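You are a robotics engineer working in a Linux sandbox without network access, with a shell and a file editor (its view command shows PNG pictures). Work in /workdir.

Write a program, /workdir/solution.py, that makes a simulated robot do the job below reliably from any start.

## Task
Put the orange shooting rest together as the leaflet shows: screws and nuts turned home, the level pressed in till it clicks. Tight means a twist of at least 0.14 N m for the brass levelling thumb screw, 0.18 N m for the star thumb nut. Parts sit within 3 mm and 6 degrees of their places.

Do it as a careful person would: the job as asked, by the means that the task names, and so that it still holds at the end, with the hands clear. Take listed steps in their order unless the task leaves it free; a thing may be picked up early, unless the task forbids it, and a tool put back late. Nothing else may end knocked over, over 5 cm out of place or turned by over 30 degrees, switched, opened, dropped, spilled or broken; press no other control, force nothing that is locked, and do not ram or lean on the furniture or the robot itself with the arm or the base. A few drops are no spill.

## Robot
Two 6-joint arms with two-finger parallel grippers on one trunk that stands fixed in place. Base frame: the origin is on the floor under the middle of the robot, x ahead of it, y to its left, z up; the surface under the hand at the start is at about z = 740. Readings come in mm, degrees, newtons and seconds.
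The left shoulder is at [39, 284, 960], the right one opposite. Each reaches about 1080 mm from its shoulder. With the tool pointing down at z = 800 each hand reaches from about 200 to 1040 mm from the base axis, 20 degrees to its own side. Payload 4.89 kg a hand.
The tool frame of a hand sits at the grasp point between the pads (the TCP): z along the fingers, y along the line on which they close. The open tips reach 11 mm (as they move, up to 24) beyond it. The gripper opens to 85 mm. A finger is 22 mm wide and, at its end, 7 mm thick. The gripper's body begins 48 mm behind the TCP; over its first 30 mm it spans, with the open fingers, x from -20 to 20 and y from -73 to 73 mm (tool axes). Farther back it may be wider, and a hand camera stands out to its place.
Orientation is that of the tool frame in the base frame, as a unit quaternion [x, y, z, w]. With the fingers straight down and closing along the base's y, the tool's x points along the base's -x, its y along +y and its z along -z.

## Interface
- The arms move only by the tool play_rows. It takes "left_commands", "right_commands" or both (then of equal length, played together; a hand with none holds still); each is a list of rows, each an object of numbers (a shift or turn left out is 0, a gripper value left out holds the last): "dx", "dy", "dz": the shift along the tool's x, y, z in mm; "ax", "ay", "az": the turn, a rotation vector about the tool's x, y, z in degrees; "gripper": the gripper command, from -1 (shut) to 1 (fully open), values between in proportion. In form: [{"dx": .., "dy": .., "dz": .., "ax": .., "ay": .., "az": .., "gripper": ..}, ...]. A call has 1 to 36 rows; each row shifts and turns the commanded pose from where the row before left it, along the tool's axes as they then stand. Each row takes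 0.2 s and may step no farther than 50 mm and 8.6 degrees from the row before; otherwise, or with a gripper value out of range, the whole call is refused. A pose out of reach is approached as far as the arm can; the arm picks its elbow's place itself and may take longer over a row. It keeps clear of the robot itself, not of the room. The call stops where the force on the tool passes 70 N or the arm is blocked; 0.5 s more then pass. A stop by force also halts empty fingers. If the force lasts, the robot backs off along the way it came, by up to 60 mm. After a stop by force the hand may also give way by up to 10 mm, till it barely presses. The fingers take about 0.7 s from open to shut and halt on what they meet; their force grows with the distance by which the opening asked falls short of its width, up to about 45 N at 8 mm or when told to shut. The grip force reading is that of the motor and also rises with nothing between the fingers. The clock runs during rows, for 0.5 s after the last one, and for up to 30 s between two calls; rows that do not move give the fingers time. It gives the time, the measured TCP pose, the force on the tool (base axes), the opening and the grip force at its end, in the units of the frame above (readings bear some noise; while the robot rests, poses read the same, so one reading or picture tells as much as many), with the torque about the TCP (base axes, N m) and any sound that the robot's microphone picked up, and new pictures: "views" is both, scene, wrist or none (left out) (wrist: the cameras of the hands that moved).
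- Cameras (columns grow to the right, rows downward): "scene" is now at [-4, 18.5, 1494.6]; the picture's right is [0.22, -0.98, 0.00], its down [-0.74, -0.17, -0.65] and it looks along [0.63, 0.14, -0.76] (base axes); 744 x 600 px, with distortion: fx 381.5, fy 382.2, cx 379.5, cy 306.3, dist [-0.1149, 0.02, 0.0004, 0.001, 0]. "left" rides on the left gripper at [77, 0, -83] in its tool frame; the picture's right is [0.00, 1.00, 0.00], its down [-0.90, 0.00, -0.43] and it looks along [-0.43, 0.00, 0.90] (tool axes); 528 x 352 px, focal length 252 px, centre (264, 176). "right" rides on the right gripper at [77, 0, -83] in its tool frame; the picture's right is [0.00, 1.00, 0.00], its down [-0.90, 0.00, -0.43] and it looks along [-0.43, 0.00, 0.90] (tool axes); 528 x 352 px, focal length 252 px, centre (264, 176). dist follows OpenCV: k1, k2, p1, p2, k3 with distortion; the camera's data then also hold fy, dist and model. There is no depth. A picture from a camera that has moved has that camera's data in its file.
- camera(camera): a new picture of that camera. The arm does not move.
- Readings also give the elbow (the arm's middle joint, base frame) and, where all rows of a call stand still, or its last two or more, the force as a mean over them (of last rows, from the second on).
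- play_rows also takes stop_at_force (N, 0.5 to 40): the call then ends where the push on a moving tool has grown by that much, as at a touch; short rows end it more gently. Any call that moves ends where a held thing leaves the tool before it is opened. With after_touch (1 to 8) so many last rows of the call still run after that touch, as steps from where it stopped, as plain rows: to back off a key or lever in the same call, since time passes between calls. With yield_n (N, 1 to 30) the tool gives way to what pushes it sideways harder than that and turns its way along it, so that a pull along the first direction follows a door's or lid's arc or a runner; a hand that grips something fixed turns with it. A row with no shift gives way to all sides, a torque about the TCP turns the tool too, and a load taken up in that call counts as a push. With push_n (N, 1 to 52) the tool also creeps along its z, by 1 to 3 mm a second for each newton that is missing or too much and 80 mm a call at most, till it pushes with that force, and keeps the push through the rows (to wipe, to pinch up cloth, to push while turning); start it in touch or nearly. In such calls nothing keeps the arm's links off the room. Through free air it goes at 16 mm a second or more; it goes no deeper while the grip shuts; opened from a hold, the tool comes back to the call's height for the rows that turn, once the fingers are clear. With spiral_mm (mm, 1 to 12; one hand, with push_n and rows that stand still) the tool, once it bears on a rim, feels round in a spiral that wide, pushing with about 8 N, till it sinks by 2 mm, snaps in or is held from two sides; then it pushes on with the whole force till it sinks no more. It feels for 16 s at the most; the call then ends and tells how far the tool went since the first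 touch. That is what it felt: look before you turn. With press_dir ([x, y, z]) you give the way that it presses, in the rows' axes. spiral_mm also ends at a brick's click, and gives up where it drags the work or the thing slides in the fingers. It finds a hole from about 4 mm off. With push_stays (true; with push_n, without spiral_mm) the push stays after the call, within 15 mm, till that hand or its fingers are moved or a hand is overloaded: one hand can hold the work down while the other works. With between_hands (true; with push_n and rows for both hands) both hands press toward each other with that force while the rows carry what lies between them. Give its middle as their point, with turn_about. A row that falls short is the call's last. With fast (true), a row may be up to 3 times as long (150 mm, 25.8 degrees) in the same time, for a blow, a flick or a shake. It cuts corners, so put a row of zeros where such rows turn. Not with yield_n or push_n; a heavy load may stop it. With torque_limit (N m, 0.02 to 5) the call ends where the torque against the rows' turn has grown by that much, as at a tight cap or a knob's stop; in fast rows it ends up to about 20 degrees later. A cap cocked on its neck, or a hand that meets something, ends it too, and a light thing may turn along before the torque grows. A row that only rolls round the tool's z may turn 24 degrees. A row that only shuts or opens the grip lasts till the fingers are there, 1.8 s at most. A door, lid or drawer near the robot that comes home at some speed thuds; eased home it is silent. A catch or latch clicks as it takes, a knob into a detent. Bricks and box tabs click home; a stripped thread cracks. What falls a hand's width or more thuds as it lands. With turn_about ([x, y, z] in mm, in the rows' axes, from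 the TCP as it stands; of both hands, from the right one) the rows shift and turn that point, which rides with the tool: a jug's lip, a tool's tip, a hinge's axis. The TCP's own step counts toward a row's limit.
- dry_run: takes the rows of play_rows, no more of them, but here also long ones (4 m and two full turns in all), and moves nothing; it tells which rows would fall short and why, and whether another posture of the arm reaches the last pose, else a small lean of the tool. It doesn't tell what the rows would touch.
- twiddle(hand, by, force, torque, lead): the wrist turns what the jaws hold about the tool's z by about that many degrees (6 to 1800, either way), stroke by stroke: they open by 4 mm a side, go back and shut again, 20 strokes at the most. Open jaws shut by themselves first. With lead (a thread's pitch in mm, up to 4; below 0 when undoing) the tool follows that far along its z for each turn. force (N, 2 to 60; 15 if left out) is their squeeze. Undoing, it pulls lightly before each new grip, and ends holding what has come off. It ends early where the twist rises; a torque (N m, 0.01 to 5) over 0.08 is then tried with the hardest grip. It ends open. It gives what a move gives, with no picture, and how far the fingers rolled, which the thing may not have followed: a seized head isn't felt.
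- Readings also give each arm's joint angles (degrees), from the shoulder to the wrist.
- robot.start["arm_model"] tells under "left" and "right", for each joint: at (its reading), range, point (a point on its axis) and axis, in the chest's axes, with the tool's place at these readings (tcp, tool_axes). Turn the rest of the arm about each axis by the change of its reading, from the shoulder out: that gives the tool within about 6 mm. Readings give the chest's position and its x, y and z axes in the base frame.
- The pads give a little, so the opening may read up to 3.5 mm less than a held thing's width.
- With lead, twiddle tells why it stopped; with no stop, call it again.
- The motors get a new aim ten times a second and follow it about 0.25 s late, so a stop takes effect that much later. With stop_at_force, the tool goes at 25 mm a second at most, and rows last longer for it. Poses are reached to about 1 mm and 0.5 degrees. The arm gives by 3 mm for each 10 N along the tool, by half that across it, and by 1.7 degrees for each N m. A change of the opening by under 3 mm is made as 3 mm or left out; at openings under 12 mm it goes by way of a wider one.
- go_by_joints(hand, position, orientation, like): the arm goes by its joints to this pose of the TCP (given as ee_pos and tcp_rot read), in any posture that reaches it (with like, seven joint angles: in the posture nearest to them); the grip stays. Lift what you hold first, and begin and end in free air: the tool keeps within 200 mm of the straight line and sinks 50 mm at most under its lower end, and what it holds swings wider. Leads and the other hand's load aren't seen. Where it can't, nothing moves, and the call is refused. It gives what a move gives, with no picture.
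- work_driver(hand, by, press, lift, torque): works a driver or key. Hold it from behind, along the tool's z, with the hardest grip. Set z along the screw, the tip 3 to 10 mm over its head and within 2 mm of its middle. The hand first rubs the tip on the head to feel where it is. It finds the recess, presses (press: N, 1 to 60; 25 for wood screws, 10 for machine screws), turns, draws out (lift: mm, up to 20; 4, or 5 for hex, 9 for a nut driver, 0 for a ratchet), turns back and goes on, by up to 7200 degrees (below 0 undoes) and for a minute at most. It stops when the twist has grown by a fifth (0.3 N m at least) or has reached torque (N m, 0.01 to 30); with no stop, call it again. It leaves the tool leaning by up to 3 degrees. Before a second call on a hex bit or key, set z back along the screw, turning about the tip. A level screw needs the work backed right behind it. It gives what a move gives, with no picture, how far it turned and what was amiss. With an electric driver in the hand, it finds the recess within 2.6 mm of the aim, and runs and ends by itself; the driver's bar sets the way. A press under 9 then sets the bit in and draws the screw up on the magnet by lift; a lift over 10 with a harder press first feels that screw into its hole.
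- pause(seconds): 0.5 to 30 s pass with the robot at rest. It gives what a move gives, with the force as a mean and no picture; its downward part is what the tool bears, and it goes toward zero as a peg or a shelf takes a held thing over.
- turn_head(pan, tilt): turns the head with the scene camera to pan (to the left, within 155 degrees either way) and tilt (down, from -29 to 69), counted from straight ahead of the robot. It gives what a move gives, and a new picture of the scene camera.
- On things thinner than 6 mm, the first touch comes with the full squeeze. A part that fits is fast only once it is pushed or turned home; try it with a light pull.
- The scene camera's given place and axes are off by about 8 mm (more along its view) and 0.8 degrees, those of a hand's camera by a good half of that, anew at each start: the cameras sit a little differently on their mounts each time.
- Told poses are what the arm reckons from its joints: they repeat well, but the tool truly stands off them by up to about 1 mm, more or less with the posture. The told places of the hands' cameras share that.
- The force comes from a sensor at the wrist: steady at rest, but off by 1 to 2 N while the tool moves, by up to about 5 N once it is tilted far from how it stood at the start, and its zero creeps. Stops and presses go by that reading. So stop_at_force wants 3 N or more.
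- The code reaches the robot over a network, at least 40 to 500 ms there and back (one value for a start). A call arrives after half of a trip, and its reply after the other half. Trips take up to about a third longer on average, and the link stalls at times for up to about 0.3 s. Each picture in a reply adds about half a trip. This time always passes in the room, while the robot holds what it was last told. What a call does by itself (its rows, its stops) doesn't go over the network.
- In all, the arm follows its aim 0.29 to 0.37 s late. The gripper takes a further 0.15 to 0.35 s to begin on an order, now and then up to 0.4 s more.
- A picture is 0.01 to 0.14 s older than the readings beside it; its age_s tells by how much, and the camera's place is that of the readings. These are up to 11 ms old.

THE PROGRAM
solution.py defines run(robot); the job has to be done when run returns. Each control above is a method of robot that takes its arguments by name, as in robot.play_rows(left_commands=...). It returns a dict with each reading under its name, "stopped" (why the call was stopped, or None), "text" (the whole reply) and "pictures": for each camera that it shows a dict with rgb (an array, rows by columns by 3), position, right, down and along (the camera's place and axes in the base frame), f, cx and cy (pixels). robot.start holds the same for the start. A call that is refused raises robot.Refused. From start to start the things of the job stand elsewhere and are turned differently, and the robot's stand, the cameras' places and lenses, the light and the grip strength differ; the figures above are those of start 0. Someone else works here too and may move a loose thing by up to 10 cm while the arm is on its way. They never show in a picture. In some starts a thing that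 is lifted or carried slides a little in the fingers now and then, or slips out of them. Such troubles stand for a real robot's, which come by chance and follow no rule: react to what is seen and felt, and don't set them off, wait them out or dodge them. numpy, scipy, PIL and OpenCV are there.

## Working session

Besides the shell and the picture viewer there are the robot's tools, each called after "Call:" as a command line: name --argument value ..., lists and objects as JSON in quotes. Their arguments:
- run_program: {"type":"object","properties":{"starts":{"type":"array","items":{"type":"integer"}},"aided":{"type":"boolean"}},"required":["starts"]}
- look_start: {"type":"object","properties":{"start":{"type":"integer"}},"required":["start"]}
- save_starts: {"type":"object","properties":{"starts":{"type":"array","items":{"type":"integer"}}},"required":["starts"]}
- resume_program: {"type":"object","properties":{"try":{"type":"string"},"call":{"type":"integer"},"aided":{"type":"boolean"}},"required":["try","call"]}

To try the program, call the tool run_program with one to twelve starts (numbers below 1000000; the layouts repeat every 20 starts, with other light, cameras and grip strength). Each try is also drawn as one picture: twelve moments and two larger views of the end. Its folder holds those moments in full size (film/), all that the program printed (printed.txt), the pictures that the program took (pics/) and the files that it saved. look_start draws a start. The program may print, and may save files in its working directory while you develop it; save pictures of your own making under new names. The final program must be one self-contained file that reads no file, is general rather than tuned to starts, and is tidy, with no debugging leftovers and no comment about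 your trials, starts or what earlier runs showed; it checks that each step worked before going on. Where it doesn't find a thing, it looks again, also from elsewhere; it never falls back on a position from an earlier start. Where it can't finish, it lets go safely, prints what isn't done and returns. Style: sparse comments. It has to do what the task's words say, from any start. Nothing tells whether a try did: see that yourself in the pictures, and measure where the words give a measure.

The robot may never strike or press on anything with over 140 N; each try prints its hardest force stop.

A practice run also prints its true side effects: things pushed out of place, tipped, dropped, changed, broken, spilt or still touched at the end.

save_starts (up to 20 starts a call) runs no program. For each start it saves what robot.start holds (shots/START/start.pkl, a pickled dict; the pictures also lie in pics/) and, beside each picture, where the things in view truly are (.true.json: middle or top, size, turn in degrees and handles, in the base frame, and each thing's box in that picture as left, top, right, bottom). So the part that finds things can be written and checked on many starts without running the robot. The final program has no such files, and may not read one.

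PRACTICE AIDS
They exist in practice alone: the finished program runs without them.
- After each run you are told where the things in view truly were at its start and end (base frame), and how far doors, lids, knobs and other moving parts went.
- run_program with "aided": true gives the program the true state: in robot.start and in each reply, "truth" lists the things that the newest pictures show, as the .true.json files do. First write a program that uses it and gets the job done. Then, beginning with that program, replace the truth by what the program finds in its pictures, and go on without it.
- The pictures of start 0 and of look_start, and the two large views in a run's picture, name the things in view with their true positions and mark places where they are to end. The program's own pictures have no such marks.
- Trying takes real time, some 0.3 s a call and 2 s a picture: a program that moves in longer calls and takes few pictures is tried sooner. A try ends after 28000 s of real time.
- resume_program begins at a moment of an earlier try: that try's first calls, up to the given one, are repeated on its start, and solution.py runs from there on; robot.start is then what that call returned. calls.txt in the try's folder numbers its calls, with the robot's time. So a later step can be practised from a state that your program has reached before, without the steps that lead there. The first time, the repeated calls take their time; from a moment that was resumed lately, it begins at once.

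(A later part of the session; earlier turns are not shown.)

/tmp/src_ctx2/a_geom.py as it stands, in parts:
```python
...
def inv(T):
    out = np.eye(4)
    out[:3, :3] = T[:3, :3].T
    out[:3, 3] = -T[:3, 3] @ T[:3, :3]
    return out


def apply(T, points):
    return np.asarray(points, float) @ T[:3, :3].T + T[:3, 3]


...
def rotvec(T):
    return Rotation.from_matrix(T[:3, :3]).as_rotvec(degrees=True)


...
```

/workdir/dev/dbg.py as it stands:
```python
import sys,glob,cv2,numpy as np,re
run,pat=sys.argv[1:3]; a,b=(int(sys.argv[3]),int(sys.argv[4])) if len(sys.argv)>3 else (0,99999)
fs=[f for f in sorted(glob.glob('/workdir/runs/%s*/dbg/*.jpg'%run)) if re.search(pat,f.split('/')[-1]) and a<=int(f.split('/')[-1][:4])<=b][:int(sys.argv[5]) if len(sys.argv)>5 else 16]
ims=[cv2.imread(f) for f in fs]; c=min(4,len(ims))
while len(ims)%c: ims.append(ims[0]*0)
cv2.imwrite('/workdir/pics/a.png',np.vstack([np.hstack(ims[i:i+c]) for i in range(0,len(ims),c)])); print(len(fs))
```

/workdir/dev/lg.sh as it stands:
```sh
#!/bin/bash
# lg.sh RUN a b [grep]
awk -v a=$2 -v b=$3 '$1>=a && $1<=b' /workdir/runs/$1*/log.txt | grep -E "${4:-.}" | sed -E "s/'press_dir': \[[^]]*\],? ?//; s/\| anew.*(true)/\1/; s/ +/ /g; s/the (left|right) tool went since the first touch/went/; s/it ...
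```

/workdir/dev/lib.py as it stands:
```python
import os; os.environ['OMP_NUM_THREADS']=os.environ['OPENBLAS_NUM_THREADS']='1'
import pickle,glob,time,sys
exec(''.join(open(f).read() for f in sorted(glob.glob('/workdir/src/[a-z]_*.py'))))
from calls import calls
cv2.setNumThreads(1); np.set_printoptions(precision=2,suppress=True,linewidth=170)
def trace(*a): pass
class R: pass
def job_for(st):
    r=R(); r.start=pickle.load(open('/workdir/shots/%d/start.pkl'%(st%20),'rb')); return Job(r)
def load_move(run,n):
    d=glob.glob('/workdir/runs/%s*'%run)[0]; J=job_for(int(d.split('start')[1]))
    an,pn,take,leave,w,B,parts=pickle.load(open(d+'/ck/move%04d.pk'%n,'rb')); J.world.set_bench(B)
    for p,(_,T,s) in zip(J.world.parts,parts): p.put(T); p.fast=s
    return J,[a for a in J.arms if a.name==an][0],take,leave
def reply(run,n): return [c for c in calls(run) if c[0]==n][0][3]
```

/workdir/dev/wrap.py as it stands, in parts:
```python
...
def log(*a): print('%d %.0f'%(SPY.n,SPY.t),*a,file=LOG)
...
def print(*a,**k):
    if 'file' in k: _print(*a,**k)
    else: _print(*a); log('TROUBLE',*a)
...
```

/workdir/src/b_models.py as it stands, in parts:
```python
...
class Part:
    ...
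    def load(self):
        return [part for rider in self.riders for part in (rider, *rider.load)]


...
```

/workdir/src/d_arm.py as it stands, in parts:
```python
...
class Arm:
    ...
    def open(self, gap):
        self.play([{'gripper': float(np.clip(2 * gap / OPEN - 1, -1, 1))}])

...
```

Call:
run_program --starts '[115,116,118,119,126,130,131,132]'

```text
start 115: the program ran to its end; ended at 2477 s after 720 calls; force stops 0; side effects: none; picture: runs/030_start115/film.png
truly, at the start (base frame, mm): brass thrust ring middle [680.0, 235.0, 764.0], turned -90.0 degrees; height wheel middle [690.0, 355.0, 767.0], turned -90.0 degrees; square column middle [800.0, 205.0, 801.0], turned 119.0 degrees; black bag cradle middle [827.0, -310.0, 781.0], turned 166.0 degrees; red tipped stop pin middle [810.0, 365.0, 798.0], turned -90.0 degrees; steel side jaw middle [520.0, -206.0, 761.0], turned -123.0 degrees; white nylon washer middle [645.0, -365.0, 765.0], turned -90.0 degrees; steel side jaw middle [530.0, -413.0, 761.0], turned -6.0 degrees; white nylon washer middle [590.0, -365.0, 765.0], turned -90.0 degrees; leather sand bag middle [776.0, -150.0, 780.0], turned 4.0 degrees; brass levelling thumb screw middle [483.0, 338.0, 751.0], turned -89.0 degrees; brass levelling thumb screw middle [519.0, 214.0, 751.0], turned 53.0 degrees; brass levelling thumb screw middle [605.0, 273.0, 767.0], turned -149.0 degrees; round spirit level middle [513.0, -66.0, 749.0], turned -99.0 degrees; star thumb nut middle [498.0, 265.0, 756.0], turned -97.0 degrees; star thumb nut middle [550.0, 142.0, 768.0], turned -72.0 degrees
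truly, at the end (base frame, mm): brass thrust ring middle [725.0, 20.0, 810.0], turned -105.0 degrees; height wheel middle [725.0, 10.0, 819.0], turned -91.0 degrees; square column middle [724.0, 21.0, 823.0], turned 179.0 degrees; black bag cradle middle [752.0, 21.0, 869.0], turned -91.0 degrees; red tipped stop pin middle [800.0, 20.0, 918.0], turned -107.0 degrees; steel side jaw middle [726.0, 87.0, 892.0], turned 89.0 degrees; steel side jaw middle [724.0, -44.0, 892.0], turned -91.0 degrees; leather sand bag middle [726.0, 21.0, 906.0], turned 89.0 degrees; brass levelling thumb screw middle [788.0, 129.0, 777.0], turned 171.0 degrees; brass levelling thumb screw middle [787.0, -88.0, 777.0], turned 155.0 degrees; brass levelling thumb screw middle [600.0, 21.0, 777.0], turned 171.0 degrees; round spirit level middle [650.0, 21.0, 798.0], turned -81.0 degrees; star thumb nut middle [724.0, -47.0, 901.0], turned -133.0 degrees; star thumb nut middle [725.0, 89.0, 901.0], turned -97.0 degrees; patch tin middle [615.0, 640.0, 767.0], turned -90.0 degrees; brass rod guide middle [615.0, 545.0, 767.0], turned -90.0 degrees
A setback: the column slipped out of the fingers.

start 116: the program ran to its end; ended at 2358 s after 678 calls; force stops 0; side effects: none; picture: runs/030_start116/film.png
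truly, at the start (base frame, mm): brass thrust ring middle [730.0, 335.0, 764.0], turned -90.0 degrees; height wheel middle [740.0, 455.0, 767.0], turned -90.0 degrees; square column middle [873.0, 292.0, 799.0], turned -96.0 degrees; black bag cradle middle [793.0, -230.0, 787.0], turned 88.0 degrees; red tipped stop pin middle [860.0, 465.0, 798.0], turned -90.0 degrees; steel side jaw middle [630.0, -102.0, 766.0], turned 31.0 degrees; white nylon washer middle [695.0, -265.0, 765.0], turned -90.0 degrees; steel side jaw middle [596.0, -177.0, 766.0], turned -164.0 degrees; white nylon washer middle [640.0, -265.0, 765.0], turned -90.0 degrees; leather sand bag middle [770.0, -67.0, 780.0], turned -90.0 degrees; brass levelling thumb screw middle [583.0, 410.0, 755.0], turned -146.0 degrees; brass levelling thumb screw middle [544.0, 519.0, 751.0], turned -134.0 degrees; brass levelling thumb screw middle [561.0, 142.0, 755.0], turned 97.0 degrees; round spirit level middle [539.0, 259.0, 749.0], turned 50.0 degrees; star thumb nut middle [532.0, 320.0, 756.0], turned -29.0 degrees; star thumb nut middle [530.0, -19.0, 756.0], turned -173.0 degrees
truly, at the end (base frame, mm): height wheel middle [775.0, 110.0, 819.0], turned -91.0 degrees; square column middle [775.0, 120.0, 823.0], turned -92.0 degrees; black bag cradle middle [803.0, 119.0, 869.0], turned -92.0 degrees; red tipped stop pin middle [852.0, 118.0, 918.0], turned -123.0 degrees; steel side jaw middle [778.0, 185.0, 892.0], turned 89.0 degrees; steel side jaw middle [774.0, 55.0, 892.0], turned -92.0 degrees; leather sand bag middle [777.0, 120.0, 906.0], turned 88.0 degrees; brass levelling thumb screw middle [837.0, 12.0, 777.0], turned 93.0 degrees; brass levelling thumb screw middle [838.0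, 229.0, 777.0], turned -127.0 degrees; brass levelling thumb screw middle [650.0, 121.0, 777.0], turned -174.0 degrees; round spirit level middle [700.0, 121.0, 798.0], turned 31.0 degrees; star thumb nut middle [774.0, 52.0, 901.0], turned -60.0 degrees; star thumb nut middle [778.0, 188.0, 901.0], turned -167.0 degrees; patch tin middle [665.0, 740.0, 767.0], turned -90.0 degrees; brass rod guide middle [665.0, 645.0, 767.0], turned -90.0 degrees
A setback: the jaw slipped out of the fingers.

start 118: the program ran to its end; ended at 2130 s after 629 calls; force stops 0; side effects: none; picture: runs/030_start118/film.png
truly, at the start (base frame, mm): brass thrust ring middle [630.0, 335.0, 764.0], turned -90.0 degrees; height wheel middle [640.0, 455.0, 767.0], turned -90.0 degrees; square column middle [706.0, 297.0, 799.0], turned -132.0 degrees; black bag cradle middle [745.0, -296.0, 783.0], turned 161.0 degrees; red tipped stop pin middle [760.0, 465.0, 798.0], turned -90.0 degrees; steel side jaw middle [517.0, -70.0, 766.0], turned -78.0 degrees; white nylon washer middle [595.0, -265.0, 765.0], turned -90.0 degrees; steel side jaw middle [466.0, -283.0, 754.0], turned 28.0 degrees; white nylon washer middle [540.0, -265.0, 765.0], turned -90.0 degrees; leather sand bag middle [750.0, -84.0, 780.0], turned -65.0 degrees; brass levelling thumb screw middle [455.0, 461.0, 751.0], turned 33.0 degrees; brass levelling thumb screw middle [475.0, 386.0, 751.0], turned 55.0 degrees; brass levelling thumb screw middle [449.0, 346.0, 751.0], turned 4.0 degrees; round spirit level middle [476.0, 147.0, 749.0], turned 20.0 degrees; star thumb nut middle [470.0, 46.0, 756.0], turned 107.0 degrees; star thumb nut middle [438.0, 270.0, 756.0], turned 49.0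 degrees
truly, at the end (base frame, mm): height wheel middle [676.0, 110.0, 819.0], turned -91.0 degrees; square column middle [675.0, 120.0, 823.0], turned -90.0 degrees; black bag cradle middle [703.0, 120.0, 869.0], turned -90.0 degrees; red tipped stop pin middle [751.0, 121.0, 918.0], turned -120.0 degrees; steel side jaw middle [675.0, 185.0, 892.0], turned 90.0 degrees; steel side jaw middle [675.0, 55.0, 892.0], turned -90.0 degrees; leather sand bag middle [675.0, 120.0, 906.0], turned -90.0 degrees; brass levelling thumb screw middle [550.0, 120.0, 777.0], turned -40.0 degrees; brass levelling thumb screw middle [738.0, 228.0, 777.0], turned -85.0 degrees; brass levelling thumb screw middle [738.0, 12.0, 777.0], turned 174.0 degrees; round spirit level middle [600.0, 120.0, 798.0], turned 21.0 degrees; star thumb nut middle [675.0, 188.0, 901.0], turned 118.0 degrees; star thumb nut middle [676.0, 52.0, 901.0], turned 17.0 degrees; patch tin middle [565.0, 740.0, 767.0], turned -90.0 degrees; brass rod guide middle [565.0, 645.0, 767.0], turned -90.0 degrees; yellow spout cap middle [660.0, 665.0, 772.0], turned -90.0 degrees

start 119: the program ran to its end; ended at 2648 s after 782 calls; force stops 0; side effects: none; picture: runs/030_start119/film.png
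truly, at the start (base frame, mm): brass thrust ring middle [580.0, 335.0, 764.0], turned -90.0 degrees; height wheel middle [590.0, 455.0, 767.0], turned -90.0 degrees; square column middle [678.0, 300.0, 799.0], turned -80.0 degrees; black bag cradle middle [722.0, -213.0, 781.0], turned 58.0 degrees; red tipped stop pin middle [710.0, 465.0, 798.0], turned -90.0 degrees; steel side jaw middle [408.0, -192.0, 754.0], turned 19.0 degrees; white nylon washer middle [545.0, -265.0, 765.0], turned -90.0 degrees; steel side jaw middle [471.0, -177.0, 766.0], turned -169.0 degrees; white nylon washer middle [490.0, -265.0, 765.0], turned -90.0 degrees; leather sand bag middle [675.0, -60.0, 780.0], turned 0.0 degrees; brass levelling thumb screw middle [463.0, 347.0, 767.0], turned 7.0 degrees; brass levelling thumb screw middle [527.0, 325.0, 767.0], turned 35.0 degrees; brass levelling thumb screw middle [410.0, 269.0, 751.0], turned 3.0 degrees; round spirit level middle [418.0, 216.0, 749.0], turned -10.0 degrees; star thumb nut middle [547.0, -41.0, 768.0], turned 151.0 degrees; star thumb nut middle [419.0, -40.0, 756.0], turned -86.0 degrees
truly, at the end (base frame, mm): brass thrust ring middle [624.0, 121.0, 810.0], turned -106.0 degrees; height wheel middle [625.0, 110.0, 819.0], turned -91.0 degrees; square column middle [624.0, 121.0, 823.0], turned -91.0 degrees; black bag cradle middle [652.0, 120.0, 869.0], turned -92.0 degrees; red tipped stop pin middle [700.0, 117.0, 918.0], turned -122.0 degrees; steel side jaw middle [622.0, 56.0, 892.0], turned -93.0 degrees; steel side jaw middle [627.0, 186.0, 892.0], turned 88.0 degrees; leather sand bag middle [624.0, 120.0, 906.0], turned -93.0 degrees; brass levelling thumb screw middle [687.0, 229.0, 777.0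], turned -162.0 degrees; brass levelling thumb screw middle [687.0, 12.0, 777.0], turned 136.0 degrees; brass levelling thumb screw middle [500.0, 120.0, 777.0], turned -70.0 degrees; round spirit level middle [550.0, 120.0, 798.0], turned -10.0 degrees; star thumb nut middle [627.0, 189.0, 901.0], turned 119.0 degrees; star thumb nut middle [622.0, 53.0, 901.0], turned -61.0 degrees; patch tin middle [515.0, 740.0, 767.0], turned -90.0 degrees; brass rod guide middle [515.0, 645.0, 767.0], turned -90.0 degrees
A setback: the screw slipped out of the fingers.

start 126: the program ran to its end; ended at 2835 s after 870 calls; force stops 0; side effects: none; picture: runs/030_start126/film.png
truly, at the start (base frame, mm): brass thrust ring middle [580.0, 285.0, 764.0], turned -90.0 degrees; height wheel middle [590.0, 405.0, 767.0], turned -90.0 degrees; square column middle [656.0, 259.0, 799.0], turned -114.0 degrees; black bag cradle middle [738.0, -268.0, 781.0], turned -54.0 degrees; red tipped stop pin middle [710.0, 415.0, 798.0], turned -90.0 degrees; steel side jaw middle [430.0, -168.0, 762.0], turned -156.0 degrees; white nylon washer middle [545.0, -315.0, 765.0], turned -90.0 degrees; steel side jaw middle [385.0, -331.0, 754.0], turned 160.0 degrees; white nylon washer middle [490.0, -315.0, 765.0], turned -90.0 degrees; leather sand bag middle [675.0, -110.0, 780.0], turned 0.0 degrees; brass levelling thumb screw middle [528.0, 408.0, 766.0], turned 3.0 degrees; brass levelling thumb screw middle [415.0, 219.0, 751.0], turned 180.0 degrees; brass levelling thumb screw middle [512.0, 283.0, 767.0], turned -56.0 degrees; round spirit level middle [420.0, 389.0, 749.0], turned -179.0 degrees; star thumb nut middle [511.0, -112.0, 768.0], turned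 -152.0 degrees; star thumb nut middle [387.0, -278.0, 754.0], turned 63.0 degrees
truly, at the end (base frame, mm): brass thrust ring middle [625.0, 71.0, 810.0], turned -104.0 degrees; height wheel middle [625.0, 61.0, 819.0], turned -90.0 degrees; square column middle [625.0, 71.0, 823.0], turned -91.0 degrees; black bag cradle middle [653.0, 70.0, 869.0], turned -91.0 degrees; red tipped stop pin middle [701.0, 70.0, 918.0], turned -122.0 degrees; steel side jaw middle [626.0, 136.0, 892.0], turned 89.0 degrees; white nylon washer middle [627.0, 139.0, 883.0], turned -1.0 degrees; steel side jaw middle [624.0, 6.0, 892.0], turned -92.0 degrees; white nylon washer middle [624.0, 3.0, 883.0], turned -1.0 degrees; leather sand bag middle [625.0, 71.0, 906.0], turned 88.0 degrees; brass levelling thumb screw middle [687.0, -38.0, 777.0], turned 127.0 degrees; brass levelling thumb screw middle [500.0, 71.0, 777.0], turned 141.0 degrees; brass levelling thumb screw middle [688.0, 179.0, 777.0], turned -145.0 degrees; round spirit level middle [550.0, 71.0, 798.0], turned 165.0 degrees; star thumb nut middle [626.0, 139.0, 901.0], turned -164.0 degrees; star thumb nut middle [624.0, 3.0, 901.0], turned 158.0 degrees
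A setback: the screw slipped out of the fingers.
A setback: the fingers met something on the way to the screw.

start 130: the program ran to its end; ended at 2198 s after 697 calls; force stops 0; side effects: none; picture: runs/030_start130/film.png
truly, at the start (base frame, mm): brass thrust ring middle [580.0, 235.0, 764.0], turned -90.0 degrees; height wheel middle [590.0, 355.0, 767.0], turned -90.0 degrees; square column middle [711.0, 200.0, 799.0], turned 21.0 degrees; black bag cradle middle [672.0, -390.0, 786.0], turned -99.0 degrees; red tipped stop pin middle [710.0, 365.0, 798.0], turned -90.0 degrees; steel side jaw middle [429.0, -112.0, 762.0], turned 161.0 degrees; white nylon washer middle [545.0, -365.0, 765.0], turned -90.0 degrees; steel side jaw middle [432.0, -343.0, 763.0], turned 122.0 degrees; white nylon washer middle [490.0, -365.0, 765.0], turned -90.0 degrees; leather sand bag middle [675.0, -160.0, 780.0], turned 0.0 degrees; brass levelling thumb screw middle [403.0, 204.0, 751.0], turned -109.0 degrees; brass levelling thumb screw middle [512.0, 271.0, 767.0], turned 76.0 degrees; brass levelling thumb screw middle [388.0, 122.0, 751.0], turned 109.0 degrees; round spirit level middle [429.0, 382.0, 749.0], turned 98.0 degrees; star thumb nut middle [530.0, -159.0, 768.0], turned 101.0 degrees; star thumb nut middle [426.0, -233.0, 756.0], turned -146.0 degrees
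truly, at the end (base frame, mm): height wheel middle [625.0, 10.0, 819.0], turned -90.0 degrees; square column middle [625.0, 21.0, 823.0], turned 1.0 degrees; black bag cradle middle [653.0, 21.0, 869.0], turned -89.0 degrees; red tipped stop pin middle [701.0, 22.0, 918.0], turned -122.0 degrees; steel side jaw middle [625.0, 86.0, 892.0], turned 91.0 degrees; steel side jaw middle [626.0, -44.0, 892.0], turned -90.0 degrees; leather sand bag middle [625.0, 21.0, 906.0], turned 91.0 degrees; brass levelling thumb screw middle [689.0, -87.0, 777.0], turned -130.0 degrees; brass levelling thumb screw middle [501.0, 19.0, 777.0], turned -148.0 degrees; brass levelling thumb screw middle [687.0, 129.0, 777.0], turned 172.0 degrees; round spirit level middle [551.0, 19.0, 798.0], turned 69.0 degrees; star thumb nut middle [625.0, 89.0, 901.0], turned 120.0 degrees; star thumb nut middle [626.0, -47.0, 901.0], turned -130.0 degrees; patch tin middle [515.0, 640.0, 767.0], turned -90.0 degrees; brass rod guide middle [515.0, 545.0, 767.0], turned -90.0 degrees; red spout cap middle [610.0, 645.0, 772.0], turned -90.0 degrees
A setback: the washer cannot be put there as it is held.

start 131: the program ran to its end; ended at 2416 s after 665 calls; force stops 0; side effects: none; picture: runs/030_start131/film.png
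truly, at the start (base frame, mm): brass thrust ring middle [680.0, 285.0, 764.0], turned -90.0 degrees; height wheel middle [690.0, 405.0, 767.0], turned -90.0 degrees; square column middle [774.0, 244.0, 799.0], turned -23.0 degrees; black bag cradle middle [819.0, -283.0, 781.0], turned 129.0 degrees; red tipped stop pin middle [810.0, 415.0, 798.0], turned -90.0 degrees; steel side jaw middle [517.0, -128.0, 754.0], turned -159.0 degrees; white nylon washer middle [645.0, -315.0, 765.0], turned -90.0 degrees; steel side jaw middle [620.0, -188.0, 766.0], turned -131.0 degrees; white nylon washer middle [590.0, -315.0, 765.0], turned -90.0 degrees; leather sand bag middle [775.0, -110.0, 780.0], turned 0.0 degrees; brass levelling thumb screw middle [493.0, 435.0, 751.0], turned 55.0 degrees; brass levelling thumb screw middle [515.0, 246.0, 751.0], turned 110.0 degrees; brass levelling thumb screw middle [476.0, 68.0, 755.0], turned -18.0 degrees; round spirit level middle [552.0, 399.0, 761.0], turned 121.0 degrees; star thumb nut middle [607.0, 291.0, 768.0], turned -41.0 degrees; star thumb nut middle [534.0, -196.0, 756.0], turned -21.0 degrees
truly, at the end (base frame, mm): brass thrust ring middle [724.0, 70.0, 810.0], turned -105.0 degrees; height wheel middle [723.0, 60.0, 819.0], turned -96.0 degrees; square column middle [724.0, 70.0, 823.0], turned -1.0 degrees; black bag cradle middle [752.0, 70.0, 869.0], turned -90.0 degrees; red tipped stop pin middle [801.0, 70.0, 918.0], turned -121.0 degrees; steel side jaw middle [725.0, 5.0, 892.0], turned -91.0 degrees; steel side jaw middle [725.0, 135.0, 892.0], turned 90.0 degrees; leather sand bag middle [725.0, 71.0, 906.0], turned 90.0 degrees; brass levelling thumb screw middle [599.0, 70.0, 777.0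], turned -70.0 degrees; brass levelling thumb screw middle [787.0, -38.0, 777.0], turned -158.0 degrees; brass levelling thumb screw middle [787.0, 178.0, 777.0], turned -25.0 degrees; round spirit level middle [649.0, 70.0, 798.0], turned 106.0 degrees; star thumb nut middle [725.0, 138.0, 901.0], turned -25.0 degrees; star thumb nut middle [724.0, 2.0, 901.0], turned -55.0 degrees; patch tin middle [615.0, 690.0, 767.0], turned -90.0 degrees; brass rod guide middle [615.0, 595.0, 767.0], turned -90.0 degrees

start 132: the program ran to its end; ended at 2229 s after 668 calls; force stops 0; side effects: none; picture: runs/030_start132/film.png
truly, at the start (base frame, mm): brass thrust ring middle [680.0, 235.0, 764.0], turned -90.0 degrees; height wheel middle [690.0, 355.0, 767.0], turned -90.0 degrees; square column middle [814.0, 189.0, 799.0], turned 39.0 degrees; black bag cradle middle [809.0, -363.0, 783.0], turned 175.0 degrees; red tipped stop pin middle [810.0, 365.0, 798.0], turned -90.0 degrees; steel side jaw middle [479.0, 4.0, 754.0], turned -104.0 degrees; white nylon washer middle [645.0, -365.0, 765.0], turned -90.0 degrees; steel side jaw middle [482.0, -203.0, 754.0], turned 136.0 degrees; white nylon washer middle [590.0, -365.0, 765.0], turned -90.0 degrees; leather sand bag middle [708.0, -201.0, 780.0], turned -166.0 degrees; brass levelling thumb screw middle [500.0, 178.0, 755.0], turned 20.0 degrees; brass levelling thumb screw middle [475.0, 140.0, 751.0], turned -105.0 degrees; brass levelling thumb screw middle [530.0, 123.0, 754.0], turned -166.0 degrees; round spirit level middle [628.0, 180.0, 761.0], turned -94.0 degrees; star thumb nut middle [610.0, 304.0, 768.0], turned -69.0 degrees; star thumb nut middle [512.0, 251.0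, 756.0], turned 111.0 degrees
truly, at the end (base frame, mm): brass thrust ring middle [725.0, 20.0, 810.0], turned -106.0 degrees; height wheel middle [725.0, 9.0, 819.0], turned -91.0 degrees; square column middle [725.0, 20.0, 823.0], turned 88.0 degrees; black bag cradle middle [752.0, 20.0, 869.0], turned -92.0 degrees; red tipped stop pin middle [801.0, 18.0, 918.0], turned -107.0 degrees; steel side jaw middle [727.0, 85.0, 892.0], turned 88.0 degrees; steel side jaw middle [723.0, -45.0, 892.0], turned -92.0 degrees; leather sand bag middle [725.0, 21.0, 906.0], turned -92.0 degrees; brass levelling thumb screw middle [788.0, 128.0, 777.0], turned -26.0 degrees; brass levelling thumb screw middle [786.0, -88.0, 777.0], turned 140.0 degrees; brass levelling thumb screw middle [600.0, 21.0, 777.0], turned -131.0 degrees; round spirit level middle [650.0, 21.0, 798.0], turned -106.0 degrees; star thumb nut middle [723.0, -47.0, 901.0], turned -132.0 degrees; star thumb nut middle [727.0, 89.0, 901.0], turned 45.0 degrees; patch tin middle [615.0, 640.0, 767.0], turned -90.0 degrees; brass rod guide middle [615.0, 545.0, 767.0], turned -90.0 degrees
```

```bash
cd /workdir; for s in 115 116 118 119 126 130 131 132; do echo "$s: $(grep -E 'square|SEATED (wheel|cradle|pin|bag)' runs/030_start$s/log.txt | cut -d' ' -f3- | sed -E 's/ +/ /g; s/misfit.*//; s/SEATED//' | tr '\n' '|')"; done; W=200 dev/lg.sh 030_start119 760 790; ls runs/030_start119
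```

```text
115:  wheel [ 0.2 1.1 59.9] tilt 0 yaw 0 | cradle [ 0.3 0.9 87.9] tilt 0 yaw -2 | bag [ -0.5 2.1 126.8] tilt 1 yaw 89 |square -0.4| pin [ 75.9 0.3 124.7] tilt 0 yaw 0 |
116:  wheel [ 0.4 0.2 60.2] tilt 0 yaw -0 | cradle [-0. 0.9 88. ] tilt 0 yaw 0 | bag [ 2.5 -0.5 127.3] tilt 1 yaw 88 |square -0.7| pin [ 77.4 -1.9 125. ] tilt 1 yaw 0 |
118:  wheel [ 1.3 -0.2 59.7] tilt 1 yaw -0 | cradle [ 0.1 0.1 88.3] tilt 0 yaw -1 | bag [ 0.5 0.2 127.5] tilt 1 yaw 91 |square 0.1| pin [ 76.6 1.1 124.9] tilt 0 yaw 0 |
119:  wheel [ 0.4 0.6 60.1] tilt 0 yaw -0 | cradle [ 0.4 0.9 88.1] tilt 0 yaw 1 | bag [ -0.4 0.3 127.2] tilt 1 yaw -92 |square 1.4| pin [ 75.4 -2.3 125.9] tilt 0 yaw 0 |
126:  wheel [ 0.9 0.9 60. ] tilt 0 yaw 0 | cradle [ 1.1 0.5 88.3] tilt 0 yaw 1 | bag [ 0.2 -0.2 127.1] tilt 1 yaw 88 |square -0.8| pin [ 76.5 -0.4 125.1] tilt 0 yaw 0 |
130:  wheel [ 0.1 0.3 60.2] tilt 1 yaw 1 | cradle [ 0.5 -0.1 87.9] tilt 0 yaw 1 | bag [ -1.1 0.1 127.5] tilt 1 yaw 91 |square 0.1| pin [ 76.4 1.7 124.2] tilt 1 yaw -0 |
131:  wheel [-0.6 0.3 60. ] tilt 0 yaw -5 | cradle [-0.3 -0.5 88.2] tilt 0 yaw 2 | bag [ 1.5 -0.3 127.6] tilt 1 yaw 89 |square -1.1| pin [ 76.2 0.6 124.5] tilt 0 yaw 0 |
132:  wheel [ 0.1 -0.2 60.3] tilt 1 yaw -1 | cradle [-0.8 -0.5 88. ] tilt 0 yaw 0 | bag [ -1.1 0. 127.4] tilt 2 yaw 87 |square -0.3| pin [ 76.7 -1.9 125. ] tilt 0 yaw 0 |
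767 2610 . play l 1 [709.7 464.1 846.9] F [ 0.6 -0.2 1.4] gap 17.2 
770 2620 still pin q 0.46 [0.1 0.8 0.1] [ 0.2 -0.2 0. ] 
770 2620 guide [-0. -0.2 -0.4] [-0. -0. -0.1] 
770 2620 guide [ 0.1 0. -0. ] [-0.4 -0.1 0. ] 
772 2628 . play l 34 {'stop_at_force': 4.0} [700.6 117.8 965.3] F [0.7 0.3 2.3] gap 17.2 STOP27 touch
772 2628 height -0.4 0 19
772 2628 square 1.4
781 2641 study pin kept 281 0.64 [ 75.4 -2.3 125.9] tilt 0 yaw 0 | anew 282 0.64 [ 75.4 -2.3 126. ] tilt 0 yaw -63 
781 2641 guide [-0.3 1.2 0.4] [0. 0.1 0.7] 
781 2641 guide [-0.1 -0.1 -0.2] [ 0. 0.3 -0.1] 
781 2641 SEATED pin [ 75.4 -2.3 125.9] tilt 0 yaw 0 misfit 1.1 0.6 [ 0.2 -0.4 1. ] 
781 2641 === checkpoint step 16 call 781 pics 190 cpu 141 rss 698
calls.pkl
calls.txt
ck
dbg
film
film.png
log.txt
pics
printed.txt
solution.py
```

```bash
cd /workdir/dev && cat > t3.py <<'E'
from off import *
for d in sorted(glob.glob('/workdir/runs/030*')+glob.glob('/workdir/runs/02[67]*')):
    S=[pickle.load(open(f,'rb')) for f in sorted(glob.glob(d+'/ck/[0-9]*.pkl'))]
    B=S[0]['bench']; out=[]
    for st in S[8:]:
        P={n:T for n,T,f in st['parts']}
        b=inv(B)@P['base']; c=inv(B)@P['cradle']
        out.append('%4.1f/%4.1f'%(apply(b,(76,0,0))[1],apply(c,(76,0,0))[1]))
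    print(d[-12:],B[:2,3].round(1),'%.1f'%rotvec(B)[2],' '.join(out), open(d+'/log.txt').read().split('rss')[-1].split()[0])
E
python t3.py
```

```text
026_start100 [674.9 121. ] -0.0  0.0/ 1.1  0.6/ 0.8 -0.2/ 0.8 -0.1/ 1.1 -0.4/ 0.4 -2.5/-1.3 -0.8/-0.7 -0.8/-0.5 -0.1/-0.8 390
026_start102 [774.8 118.8] -0.1  0.5/ 1.0  1.5/ 1.0  0.3/ 0.1  0.9/ 1.1  0.5/ 0.1  0.4/ 0.3  1.0/-0.1  0.6/ 0.7  0.4/-0.5 389
026_start104 [823.9 -28.8] 0.0 -0.3/ 0.7  0.0/ 1.5 -0.7/ 1.2 -0.5/ 1.5 -0.4/ 1.0 -1.0/ 0.5 -0.6/-0.7 -0.2/-0.2 -0.5/-0.1 388
026_start105 [724.6 119.5] -0.0  0.2/ 0.8  0.5/ 0.6 -0.1/ 0.5  0.2/ 0.8 -0.6/-0.5 -0.8/-0.4 -0.1/-1.0  0.1/-0.3 -0.0/-1.3 388
026_start108 [725.5 119.7] -0.1  0.2/ 0.5  0.4/-0.6 -1.3/-0.4 -0.7/-0.2 -0.4/-0.5 -0.9/-0.8  0.8/ 0.1 -0.1/-0.8 -0.2/-1.2 395
026_start109 [725.6  20.2] 0.0  0.4/ 0.3  0.6/ 0.8  0.5/ 0.9  0.3/ 0.7  0.9/ 0.8 -0.9/-1.2 -0.6/-0.6  0.8/-0.5  0.7/ 1.4 390
026_start114 [774.1  19.9] 0.0 -0.1/ 1.1  0.1/ 0.5  0.0/ 0.4  0.2/ 1.3 -0.6/ 0.0 -1.3/-0.6 -0.8/-2.8 -0.8/-3.3 -0.7/-1.9 392
026_start117 [775.9  70.1] -0.0  0.5/ 0.5  1.1/ 0.7  0.3/ 0.3  0.6/ 1.7 -0.1/-0.2  0.4/ 1.0  0.3/ 0.4  0.7/ 0.3  0.3/-0.7 391
027_start101 [624.3  20.5] -0.0  0.5/ 1.7  0.5/ 1.7 -0.3/ 1.3 -0.1/ 2.2  0.5/ 1.7 -1.1/ 0.3  0.6/ 0.4  0.1/-0.3  0.3/-0.1 385
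027_start103 [676.2  68.6] -0.1  0.7/ 1.1  1.3/ 1.7  0.2/ 0.8  0.6/ 1.7  0.3/-0.2  0.2/-0.4 -0.4/-2.1  0.2/ 0.1 -0.2/-0.2 398
027_start106 [624.   70.7] 0.0  0.8/ 3.7  1.5/ 4.2  0.4/ 2.9  0.4/ 3.9  0.2/ 2.8 -0.8/ 1.7 -0.8/-0.7 -0.0/-2.0  0.6/ 0.0 388
027_start107 [774.7  19.9] -0.0  1.2/ 2.7  1.8/ 2.6  0.4/ 1.8  1.3/ 2.6  1.4/ 2.8 -1.1/ 0.2  1.0/ 2.2  0.0/ 0.2  1.5/ 0.3 394
027_start110 [624.8  19.1] -0.1 -0.2/-0.3  0.4/ 1.3  0.5/ 1.9 -0.3/ 1.9  0.2/ 0.2  0.1/ 1.5  0.4/ 0.2  0.6/-0.6  0.3/-0.1 396
027_start111 [725.2  70.2] -0.0  0.7/ 0.4  1.4/ 0.8  0.1/ 0.5 -0.4/ 0.6 -0.3/-0.0 -0.1/-0.0 -0.2/-1.4  0.6/-0.7  0.8/ 0.6 549
027_start112 [725.7  19.7] 0.0 -0.4/ 0.0 -0.6/ 0.1 -1.1/-0.6 -0.9/-0.0 -1.8/-1.3 -1.2/-0.6 -2.1/-2.4 -0.9/-0.5 -0.8/-0.5 780
027_start113 [724.9 119.9] 0.0  0.3/ 0.6  0.6/ 0.2 -0.4/-0.1  0.2/ 0.2 -0.3/-0.5 -1.6/-2.1 -1.7/-2.3 -2.6/-3.0 -3.8/-3.1 395
030_start115 [724.9  20.5] -0.0  0.8/-1.6  0.3/-1.2  0.7/-0.3  0.8/ 0.3  0.7/ 0.3  0.7/ 0.3  1.5/ 1.1  0.8/ 0.7  0.2/ 0.3 388
030_start116 [775.4 119.6] -0.1  0.5/ 1.1  1.2/ 1.6  0.9/ 1.1  0.9/ 1.6 -0.2/ 0.2 -0.2/ 0.3 -0.9/-1.7 -2.4/-2.8 -0.3/-2.1 419
030_start118 [675.1 119.6] -0.0  0.2/-0.7  1.0/-0.9  0.2/-1.3 -0.0/-0.7 -0.6/-2.5  0.9/-0.6  1.8/ 0.5  0.6/ 0.7  0.2/-0.4 391
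030_start119 [625.5 119.7] -0.1  0.4/ 2.3  0.5/ 1.6  0.0/ 1.4  0.2/ 1.8  0.4/ 1.9 -1.6/-0.4 -2.2/-1.3 -2.8/-1.3 -1.8/-1.9 698
030_start126 [624.   70.2] -0.0  0.7/ 1.6  0.2/ 1.1  1.0/ 0.1  1.4/ 2.0  0.7/ 0.6 -0.4/-0.4  0.8/-0.4  0.6/-1.0  1.0/ 0.7 388
030_start130 [624.9  19.4] 0.0  1.0/ 0.7  1.1/ 0.7  1.3/ 0.6  1.2/ 1.3  1.2/ 1.0  0.5/ 0.8  1.3/ 1.7  0.7/ 0.7  1.2/ 1.0 411
030_start131 [726.1  70.2] -0.0 -0.1/ 2.0  0.3/ 1.8 -0.0/ 0.7  0.5/ 2.8 -0.5/ 0.8 -0.8/ 0.7 -0.5/-0.5  0.0/-0.1  0.0/ 0.2 389
030_start132 [724.5  19.3] -0.0 -0.4/-0.1 -0.2/ 0.7 -0.7/ 0.2 -0.5/ 0.9 -1.1/ 0.1 -2.1/-0.9 -2.6/-1.5 -2.2/-2.1 -1.3/-1.9 419
```

```bash
cd /workdir && grep -E "===|TROUBLE|missing" runs/030_start119/log.txt | head -12; W=170 dev/lg.sh 030_start119 100 260 'study|TROUBLE|missing|MOVE|drag'; free -m; nproc; W=170 dev/lg.sh 030_start126 100 330 'study|TROUBLE|missing|MOVE|drag|STOP.*touch' | head -40
```

```text
46 84 missing screw screw screw level ring wheel column cradle jaw jaw washer washer nut nut bag pin
112 246 === checkpoint step 0 call 112 pics 54 cpu 56 rss 698
159 516 === checkpoint step 1 call 159 pics 63 cpu 64 rss 698
177 561 TROUBLE A setback: the screw slipped out of the fingers.
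219 641 missing screw
291 974 === checkpoint step 2 call 291 pics 98 cpu 94 rss 698
362 1325 === checkpoint step 3 call 362 pics 111 cpu 104 rss 698
391 1380 === checkpoint step 4 call 391 pics 117 cpu 107 rss 698
419 1432 === checkpoint step 5 call 419 pics 123 cpu 109 rss 698
447 1487 === checkpoint step 6 call 447 pics 129 cpu 111 rss 698
473 1543 === checkpoint step 7 call 473 pics 135 cpu 113 rss 698
501 1624 === checkpoint step 8 call 501 pics 141 cpu 118 rss 698
112 246 study jaw kept 495 0.44 [-154.9 -296.6 -0.4] tilt 1 yaw 11 | anew 494 0.44 [-154.9 -296.6 -0.4] tilt 1 yaw 11 
117 264 study screw kept 390 0.53 [-163.5 249.3 14. ] tilt 89 yaw -83 | anew 389 0.53 [-163.5 249.1 13.6] tilt 88 yaw -4 
117 264 MOVE screw left w 30 lean 45 tilt 45>45 from [-163.5 249.3 14.5] tilt 90 yaw 99 to [ 62.5 108.3 1. ] tilt 0 yaw -0 
141 317 study screw kept 380 0.71 [ 63. 108.9 9.3] tilt 1 yaw -0 | anew 386 0.73 [ 63.4 109.2 9.4] tilt 2 yaw -10 
141 317 MOVE screw left w 30 lean 0 tilt 0>0 from [ 62.5 108.5 9.3] tilt 0 yaw 0 to [ 62.5 108.5 9.3] tilt 0 yaw 0 
159 516 study screw kept 367 0.69 [ 62.7 109.4 1.1] tilt 1 yaw -0 | anew 382 0.73 [ 63. 109.9 1.2] tilt 1 yaw -56 
163 527 study screw kept 409 0.58 [-193.6 150.4 -8.9] tilt 71 yaw -177 | anew 413 0.59 [-193.9 150.5 -9.5] tilt 70 yaw 163 
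163 527 MOVE screw right w 30 lean 60 tilt 12>60 from [-193.5 150.4 -8.5] tilt 72 yaw -177 to [ 63.4 -107.7 0.7] tilt 0 yaw 0 
177 561 TROUBLE A setback: the screw slipped out of the fingers.
219 641 missing screw
224 666 study screw kept 354 0.56 [-111.8 224.9 15.1] tilt 89 yaw -54 | anew 362 0.57 [-111.7 224.7 15.2] tilt 89 yaw 10 
224 666 MOVE screw left w 11 lean 0 tilt 0>18 from [-111.8 224.9 14.5] tilt 90 yaw 99 to [ -80. -205.3 3.5] tilt 72 yaw -90 
247 723 study screw kept 337 0.52 [ -79.9 -205.2 3.9] tilt 73 yaw -88 | anew 350 0.54 [ -80.4 -204.9 4.4] tilt 74 yaw -68 
247 723 MOVE screw right w 30 lean 30 tilt 42>30 from [ -79.9 -205.3 3.5] tilt 72 yaw -88 to [ 62.7 -107.8 0.9] tilt 0 yaw 0 
               total        used        free      shared  buff/cache   available
Mem:            3984         399        3377          13         486        3585
Swap:              0           0           0
2
105 230 missing screw
110 254 study screw kept 391 0.61 [-92.6 225. 15.7] tilt 90 yaw 46 | anew 385 0.61 [-92.5 225. 16. ] tilt 91 yaw -54 
110 254 MOVE screw left w 30 lean 60 tilt 30>60 from [-92.6 225. 14.5] tilt 90 yaw 78 to [ 63. 108.4 0.7] tilt 0 yaw -0 
130 301 . play l 36 {'stop_at_force': 4.0} [674.5 171.1 810.8] F [-0.4 -4. 2.9] gap 30.0 STOP23 touch
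137 315 study screw kept 349 0.64 [ 62.6 109.1 8.8] tilt 1 yaw 0 | anew 354 0.65 [ 62.5 109.8 8.8] tilt 2 yaw -50 
137 315 MOVE screw left w 30 lean 0 tilt 0>0 from [ 62.7 108.4 8.8] tilt 0 yaw 0 to [ 62.7 108.4 8.8] tilt 0 yaw 0 
156 517 study screw kept 406 0.71 [ 62.4 108.8 1.5] tilt 0 yaw -0 | anew 411 0.72 [ 62.6 108.8 1.5] tilt 1 yaw -106 
160 529 study screw kept 400 0.50 [-97.9 360.8 14.8] tilt 90 yaw -103 | anew 413 0.51 [-97.9 360.8 14.8] tilt 90 yaw -175 
160 529 MOVE screw left w 30 lean 90 tilt 15>18 from [-97.9 360.8 14.5] tilt 90 yaw 78 to [ -80. -225.3 3.5] tilt 72 yaw -90 
177 569 . play l 19 {'stop_at_force': 4.0} [ 544.6 -193.1 786.5] F [-0.6 0.7 1.4] gap 30.0 STOP9 touch
186 591 study screw kept 388 0.61 [ -78.6 -224.5 3. ] tilt 72 yaw -87 | anew 400 0.63 [ -79. -224.4 3.3] tilt 73 yaw -72 
186 591 MOVE screw right w 30 lean 30 tilt 42>30 from [ -78.6 -224.5 3.5] tilt 72 yaw -87 to [ 63.5 -106.9 1.4] tilt 0 yaw 0 
204 636 . play r 36 {'stop_at_force': 4.0} [678.5 -39.9 817.1] F [-0.3 -1. 0.4] gap 29.3 STOP22 touch
211 647 study screw kept 425 0.70 [ 63.4 -107.4 8.8] tilt 1 yaw 0 | anew 452 0.75 [ 63.4 -106.8 8.8] tilt 1 yaw -57 
211 647 MOVE screw left w 30 lean 0 tilt 0>0 from [ 63. -107.8 8.8] tilt 0 yaw 0 to [ 63. -107.8 8.8] tilt 0 yaw 0 
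219 670 . play l 21 {'stop_at_force': 4.0} [687.7 -37.6 829.9] F [-0.7 0.5 1.9] gap 43.7 STOP15 touch
220 672 TROUBLE A setback: the fingers met something on the way to the screw.
260 743 missing bag
264 760 study screw kept 375 0.67 [ 63.6 -107.5 8.5] tilt 1 yaw -0 | anew 407 0.73 [ 65.1 -110.2 8.5] tilt 4 yaw -57 
264 760 MOVE screw right w 30 lean 0 tilt 0>0 from [ 63.6 -107.7 8.3] tilt 0 yaw 0 to [ 63.6 -107.7 8.3] tilt 0 yaw 0 BLOCKED by bag
268 767 study bag kept 2497 0.70 [ 4.8 -151.4 1. ] tilt 0 yaw 0 | anew 2500 0.70 [ 4.7 -151.7 1.1] tilt 0 yaw 0 
268 767 MOVE bag right w 50 lean 0 tilt 0>0 from [ 4.8 -151.4 1. ] tilt 0 yaw 0 to [ -80. -260. -0.] tilt 0 yaw 0 
283 801 . play r 19 {'stop_at_force': 4.0} [ 543.5 -190.3 789.5] F [ 0.1 0.3 -1.9] gap 49.7 STOP6 touch
285 805 MOVE screw right w 30 lean 0 tilt 0>0 from [ 63.6 -107.7 8.3] tilt 0 yaw 0 to [ 63.6 -107.7 8.3] tilt 0 yaw 0 
301 1000 study screw kept 434 0.73 [ 63. -107.3 1. ] tilt 1 yaw -1 | anew 446 0.75 [ 62.1 -106.9 1. ] tilt 2 yaw -107 
306 1015 study screw kept 277 0.45 [ -8.7 154.1 3.7] tilt 71 yaw 69 | anew 277 0.45 [ -8.7 154. 3.6] tilt 71 yaw 96 
306 1015 MOVE screw left w 11 lean 0 tilt 35>18 from [ -8.7 153.9 3.5] tilt 72 yaw 69 to [ -84.6 -135.5 3.5] tilt 72 yaw -45 BLOCKED by column
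310 1025 study column kept 677 0.60 [ 31.6 188.7 0.6] tilt 0 yaw -23 | anew 677 0.60 [ 31.5 188.7 0.6] tilt 0 yaw -23 
310 1025 MOVE column left w 18 lean 0 tilt 0>0 from [ 31.6 188.7 0.6] tilt 0 yaw -23 to [ 75. 220. 3.5] tilt 0 yaw -0 
328 1073 . play l 25 {'stop_at_force': 4.0} [699.6 290.5 855.5] F [ 0.4 0.8 -1. ] gap 18.0 STOP12 touch
```

```bash
cd /workdir && W=170 dev/lg.sh 030_start119 40 113 'study|TROUBLE|missing|MOVE|drag'; python dev/dbg.py '030*start119' 'jaw' 40 113 16
```

```text
46 84 missing screw screw screw level ring wheel column cradle jaw jaw washer washer nut nut bag pin
50 118 study nut kept 386 0.60 [ -77.4 -161.2 -0.6] tilt 0 yaw -11 | anew 384 0.60 [ -76.8 -161.2 -0.6] tilt 1 yaw -11 
54 124 study jaw kept 250 0.23 [-155.4 -297.3 0.2] tilt 0 yaw 11 | anew 250 0.23 [-155.4 -297.3 0.3] tilt 1 yaw 11 
56 128 study jaw kept 396 0.25 [-155.4 -297.4 0.4] tilt 1 yaw 11 | anew 397 0.25 [-155.3 -297.4 0.4] tilt 1 yaw 11 
60 139 study jaw kept 262 0.25 [-155.3 -297.4 0.3] tilt 1 yaw 11 | anew 263 0.25 [-155.2 -297.5 0.3] tilt 1 yaw 11 
62 144 study jaw kept 470 0.30 [-155.4 -297.2 0.4] tilt 1 yaw 11 | anew 471 0.30 [-155.3 -297.2 0.4] tilt 1 yaw 11 
72 165 study jaw kept 341 0.33 [-155.3 -297.6 -0.2] tilt 1 yaw 11 | anew 342 0.33 [-155.3 -297.6 -0.2] tilt 1 yaw 11 
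74 170 study jaw kept 533 0.34 [-155.3 -297.3 0.1] tilt 1 yaw 11 | anew 532 0.34 [-155.3 -297.3 0.1] tilt 1 yaw 11 
112 246 study jaw kept 495 0.44 [-154.9 -296.6 -0.4] tilt 1 yaw 11 | anew 494 0.44 [-154.9 -296.6 -0.4] tilt 1 yaw 11 
16
```

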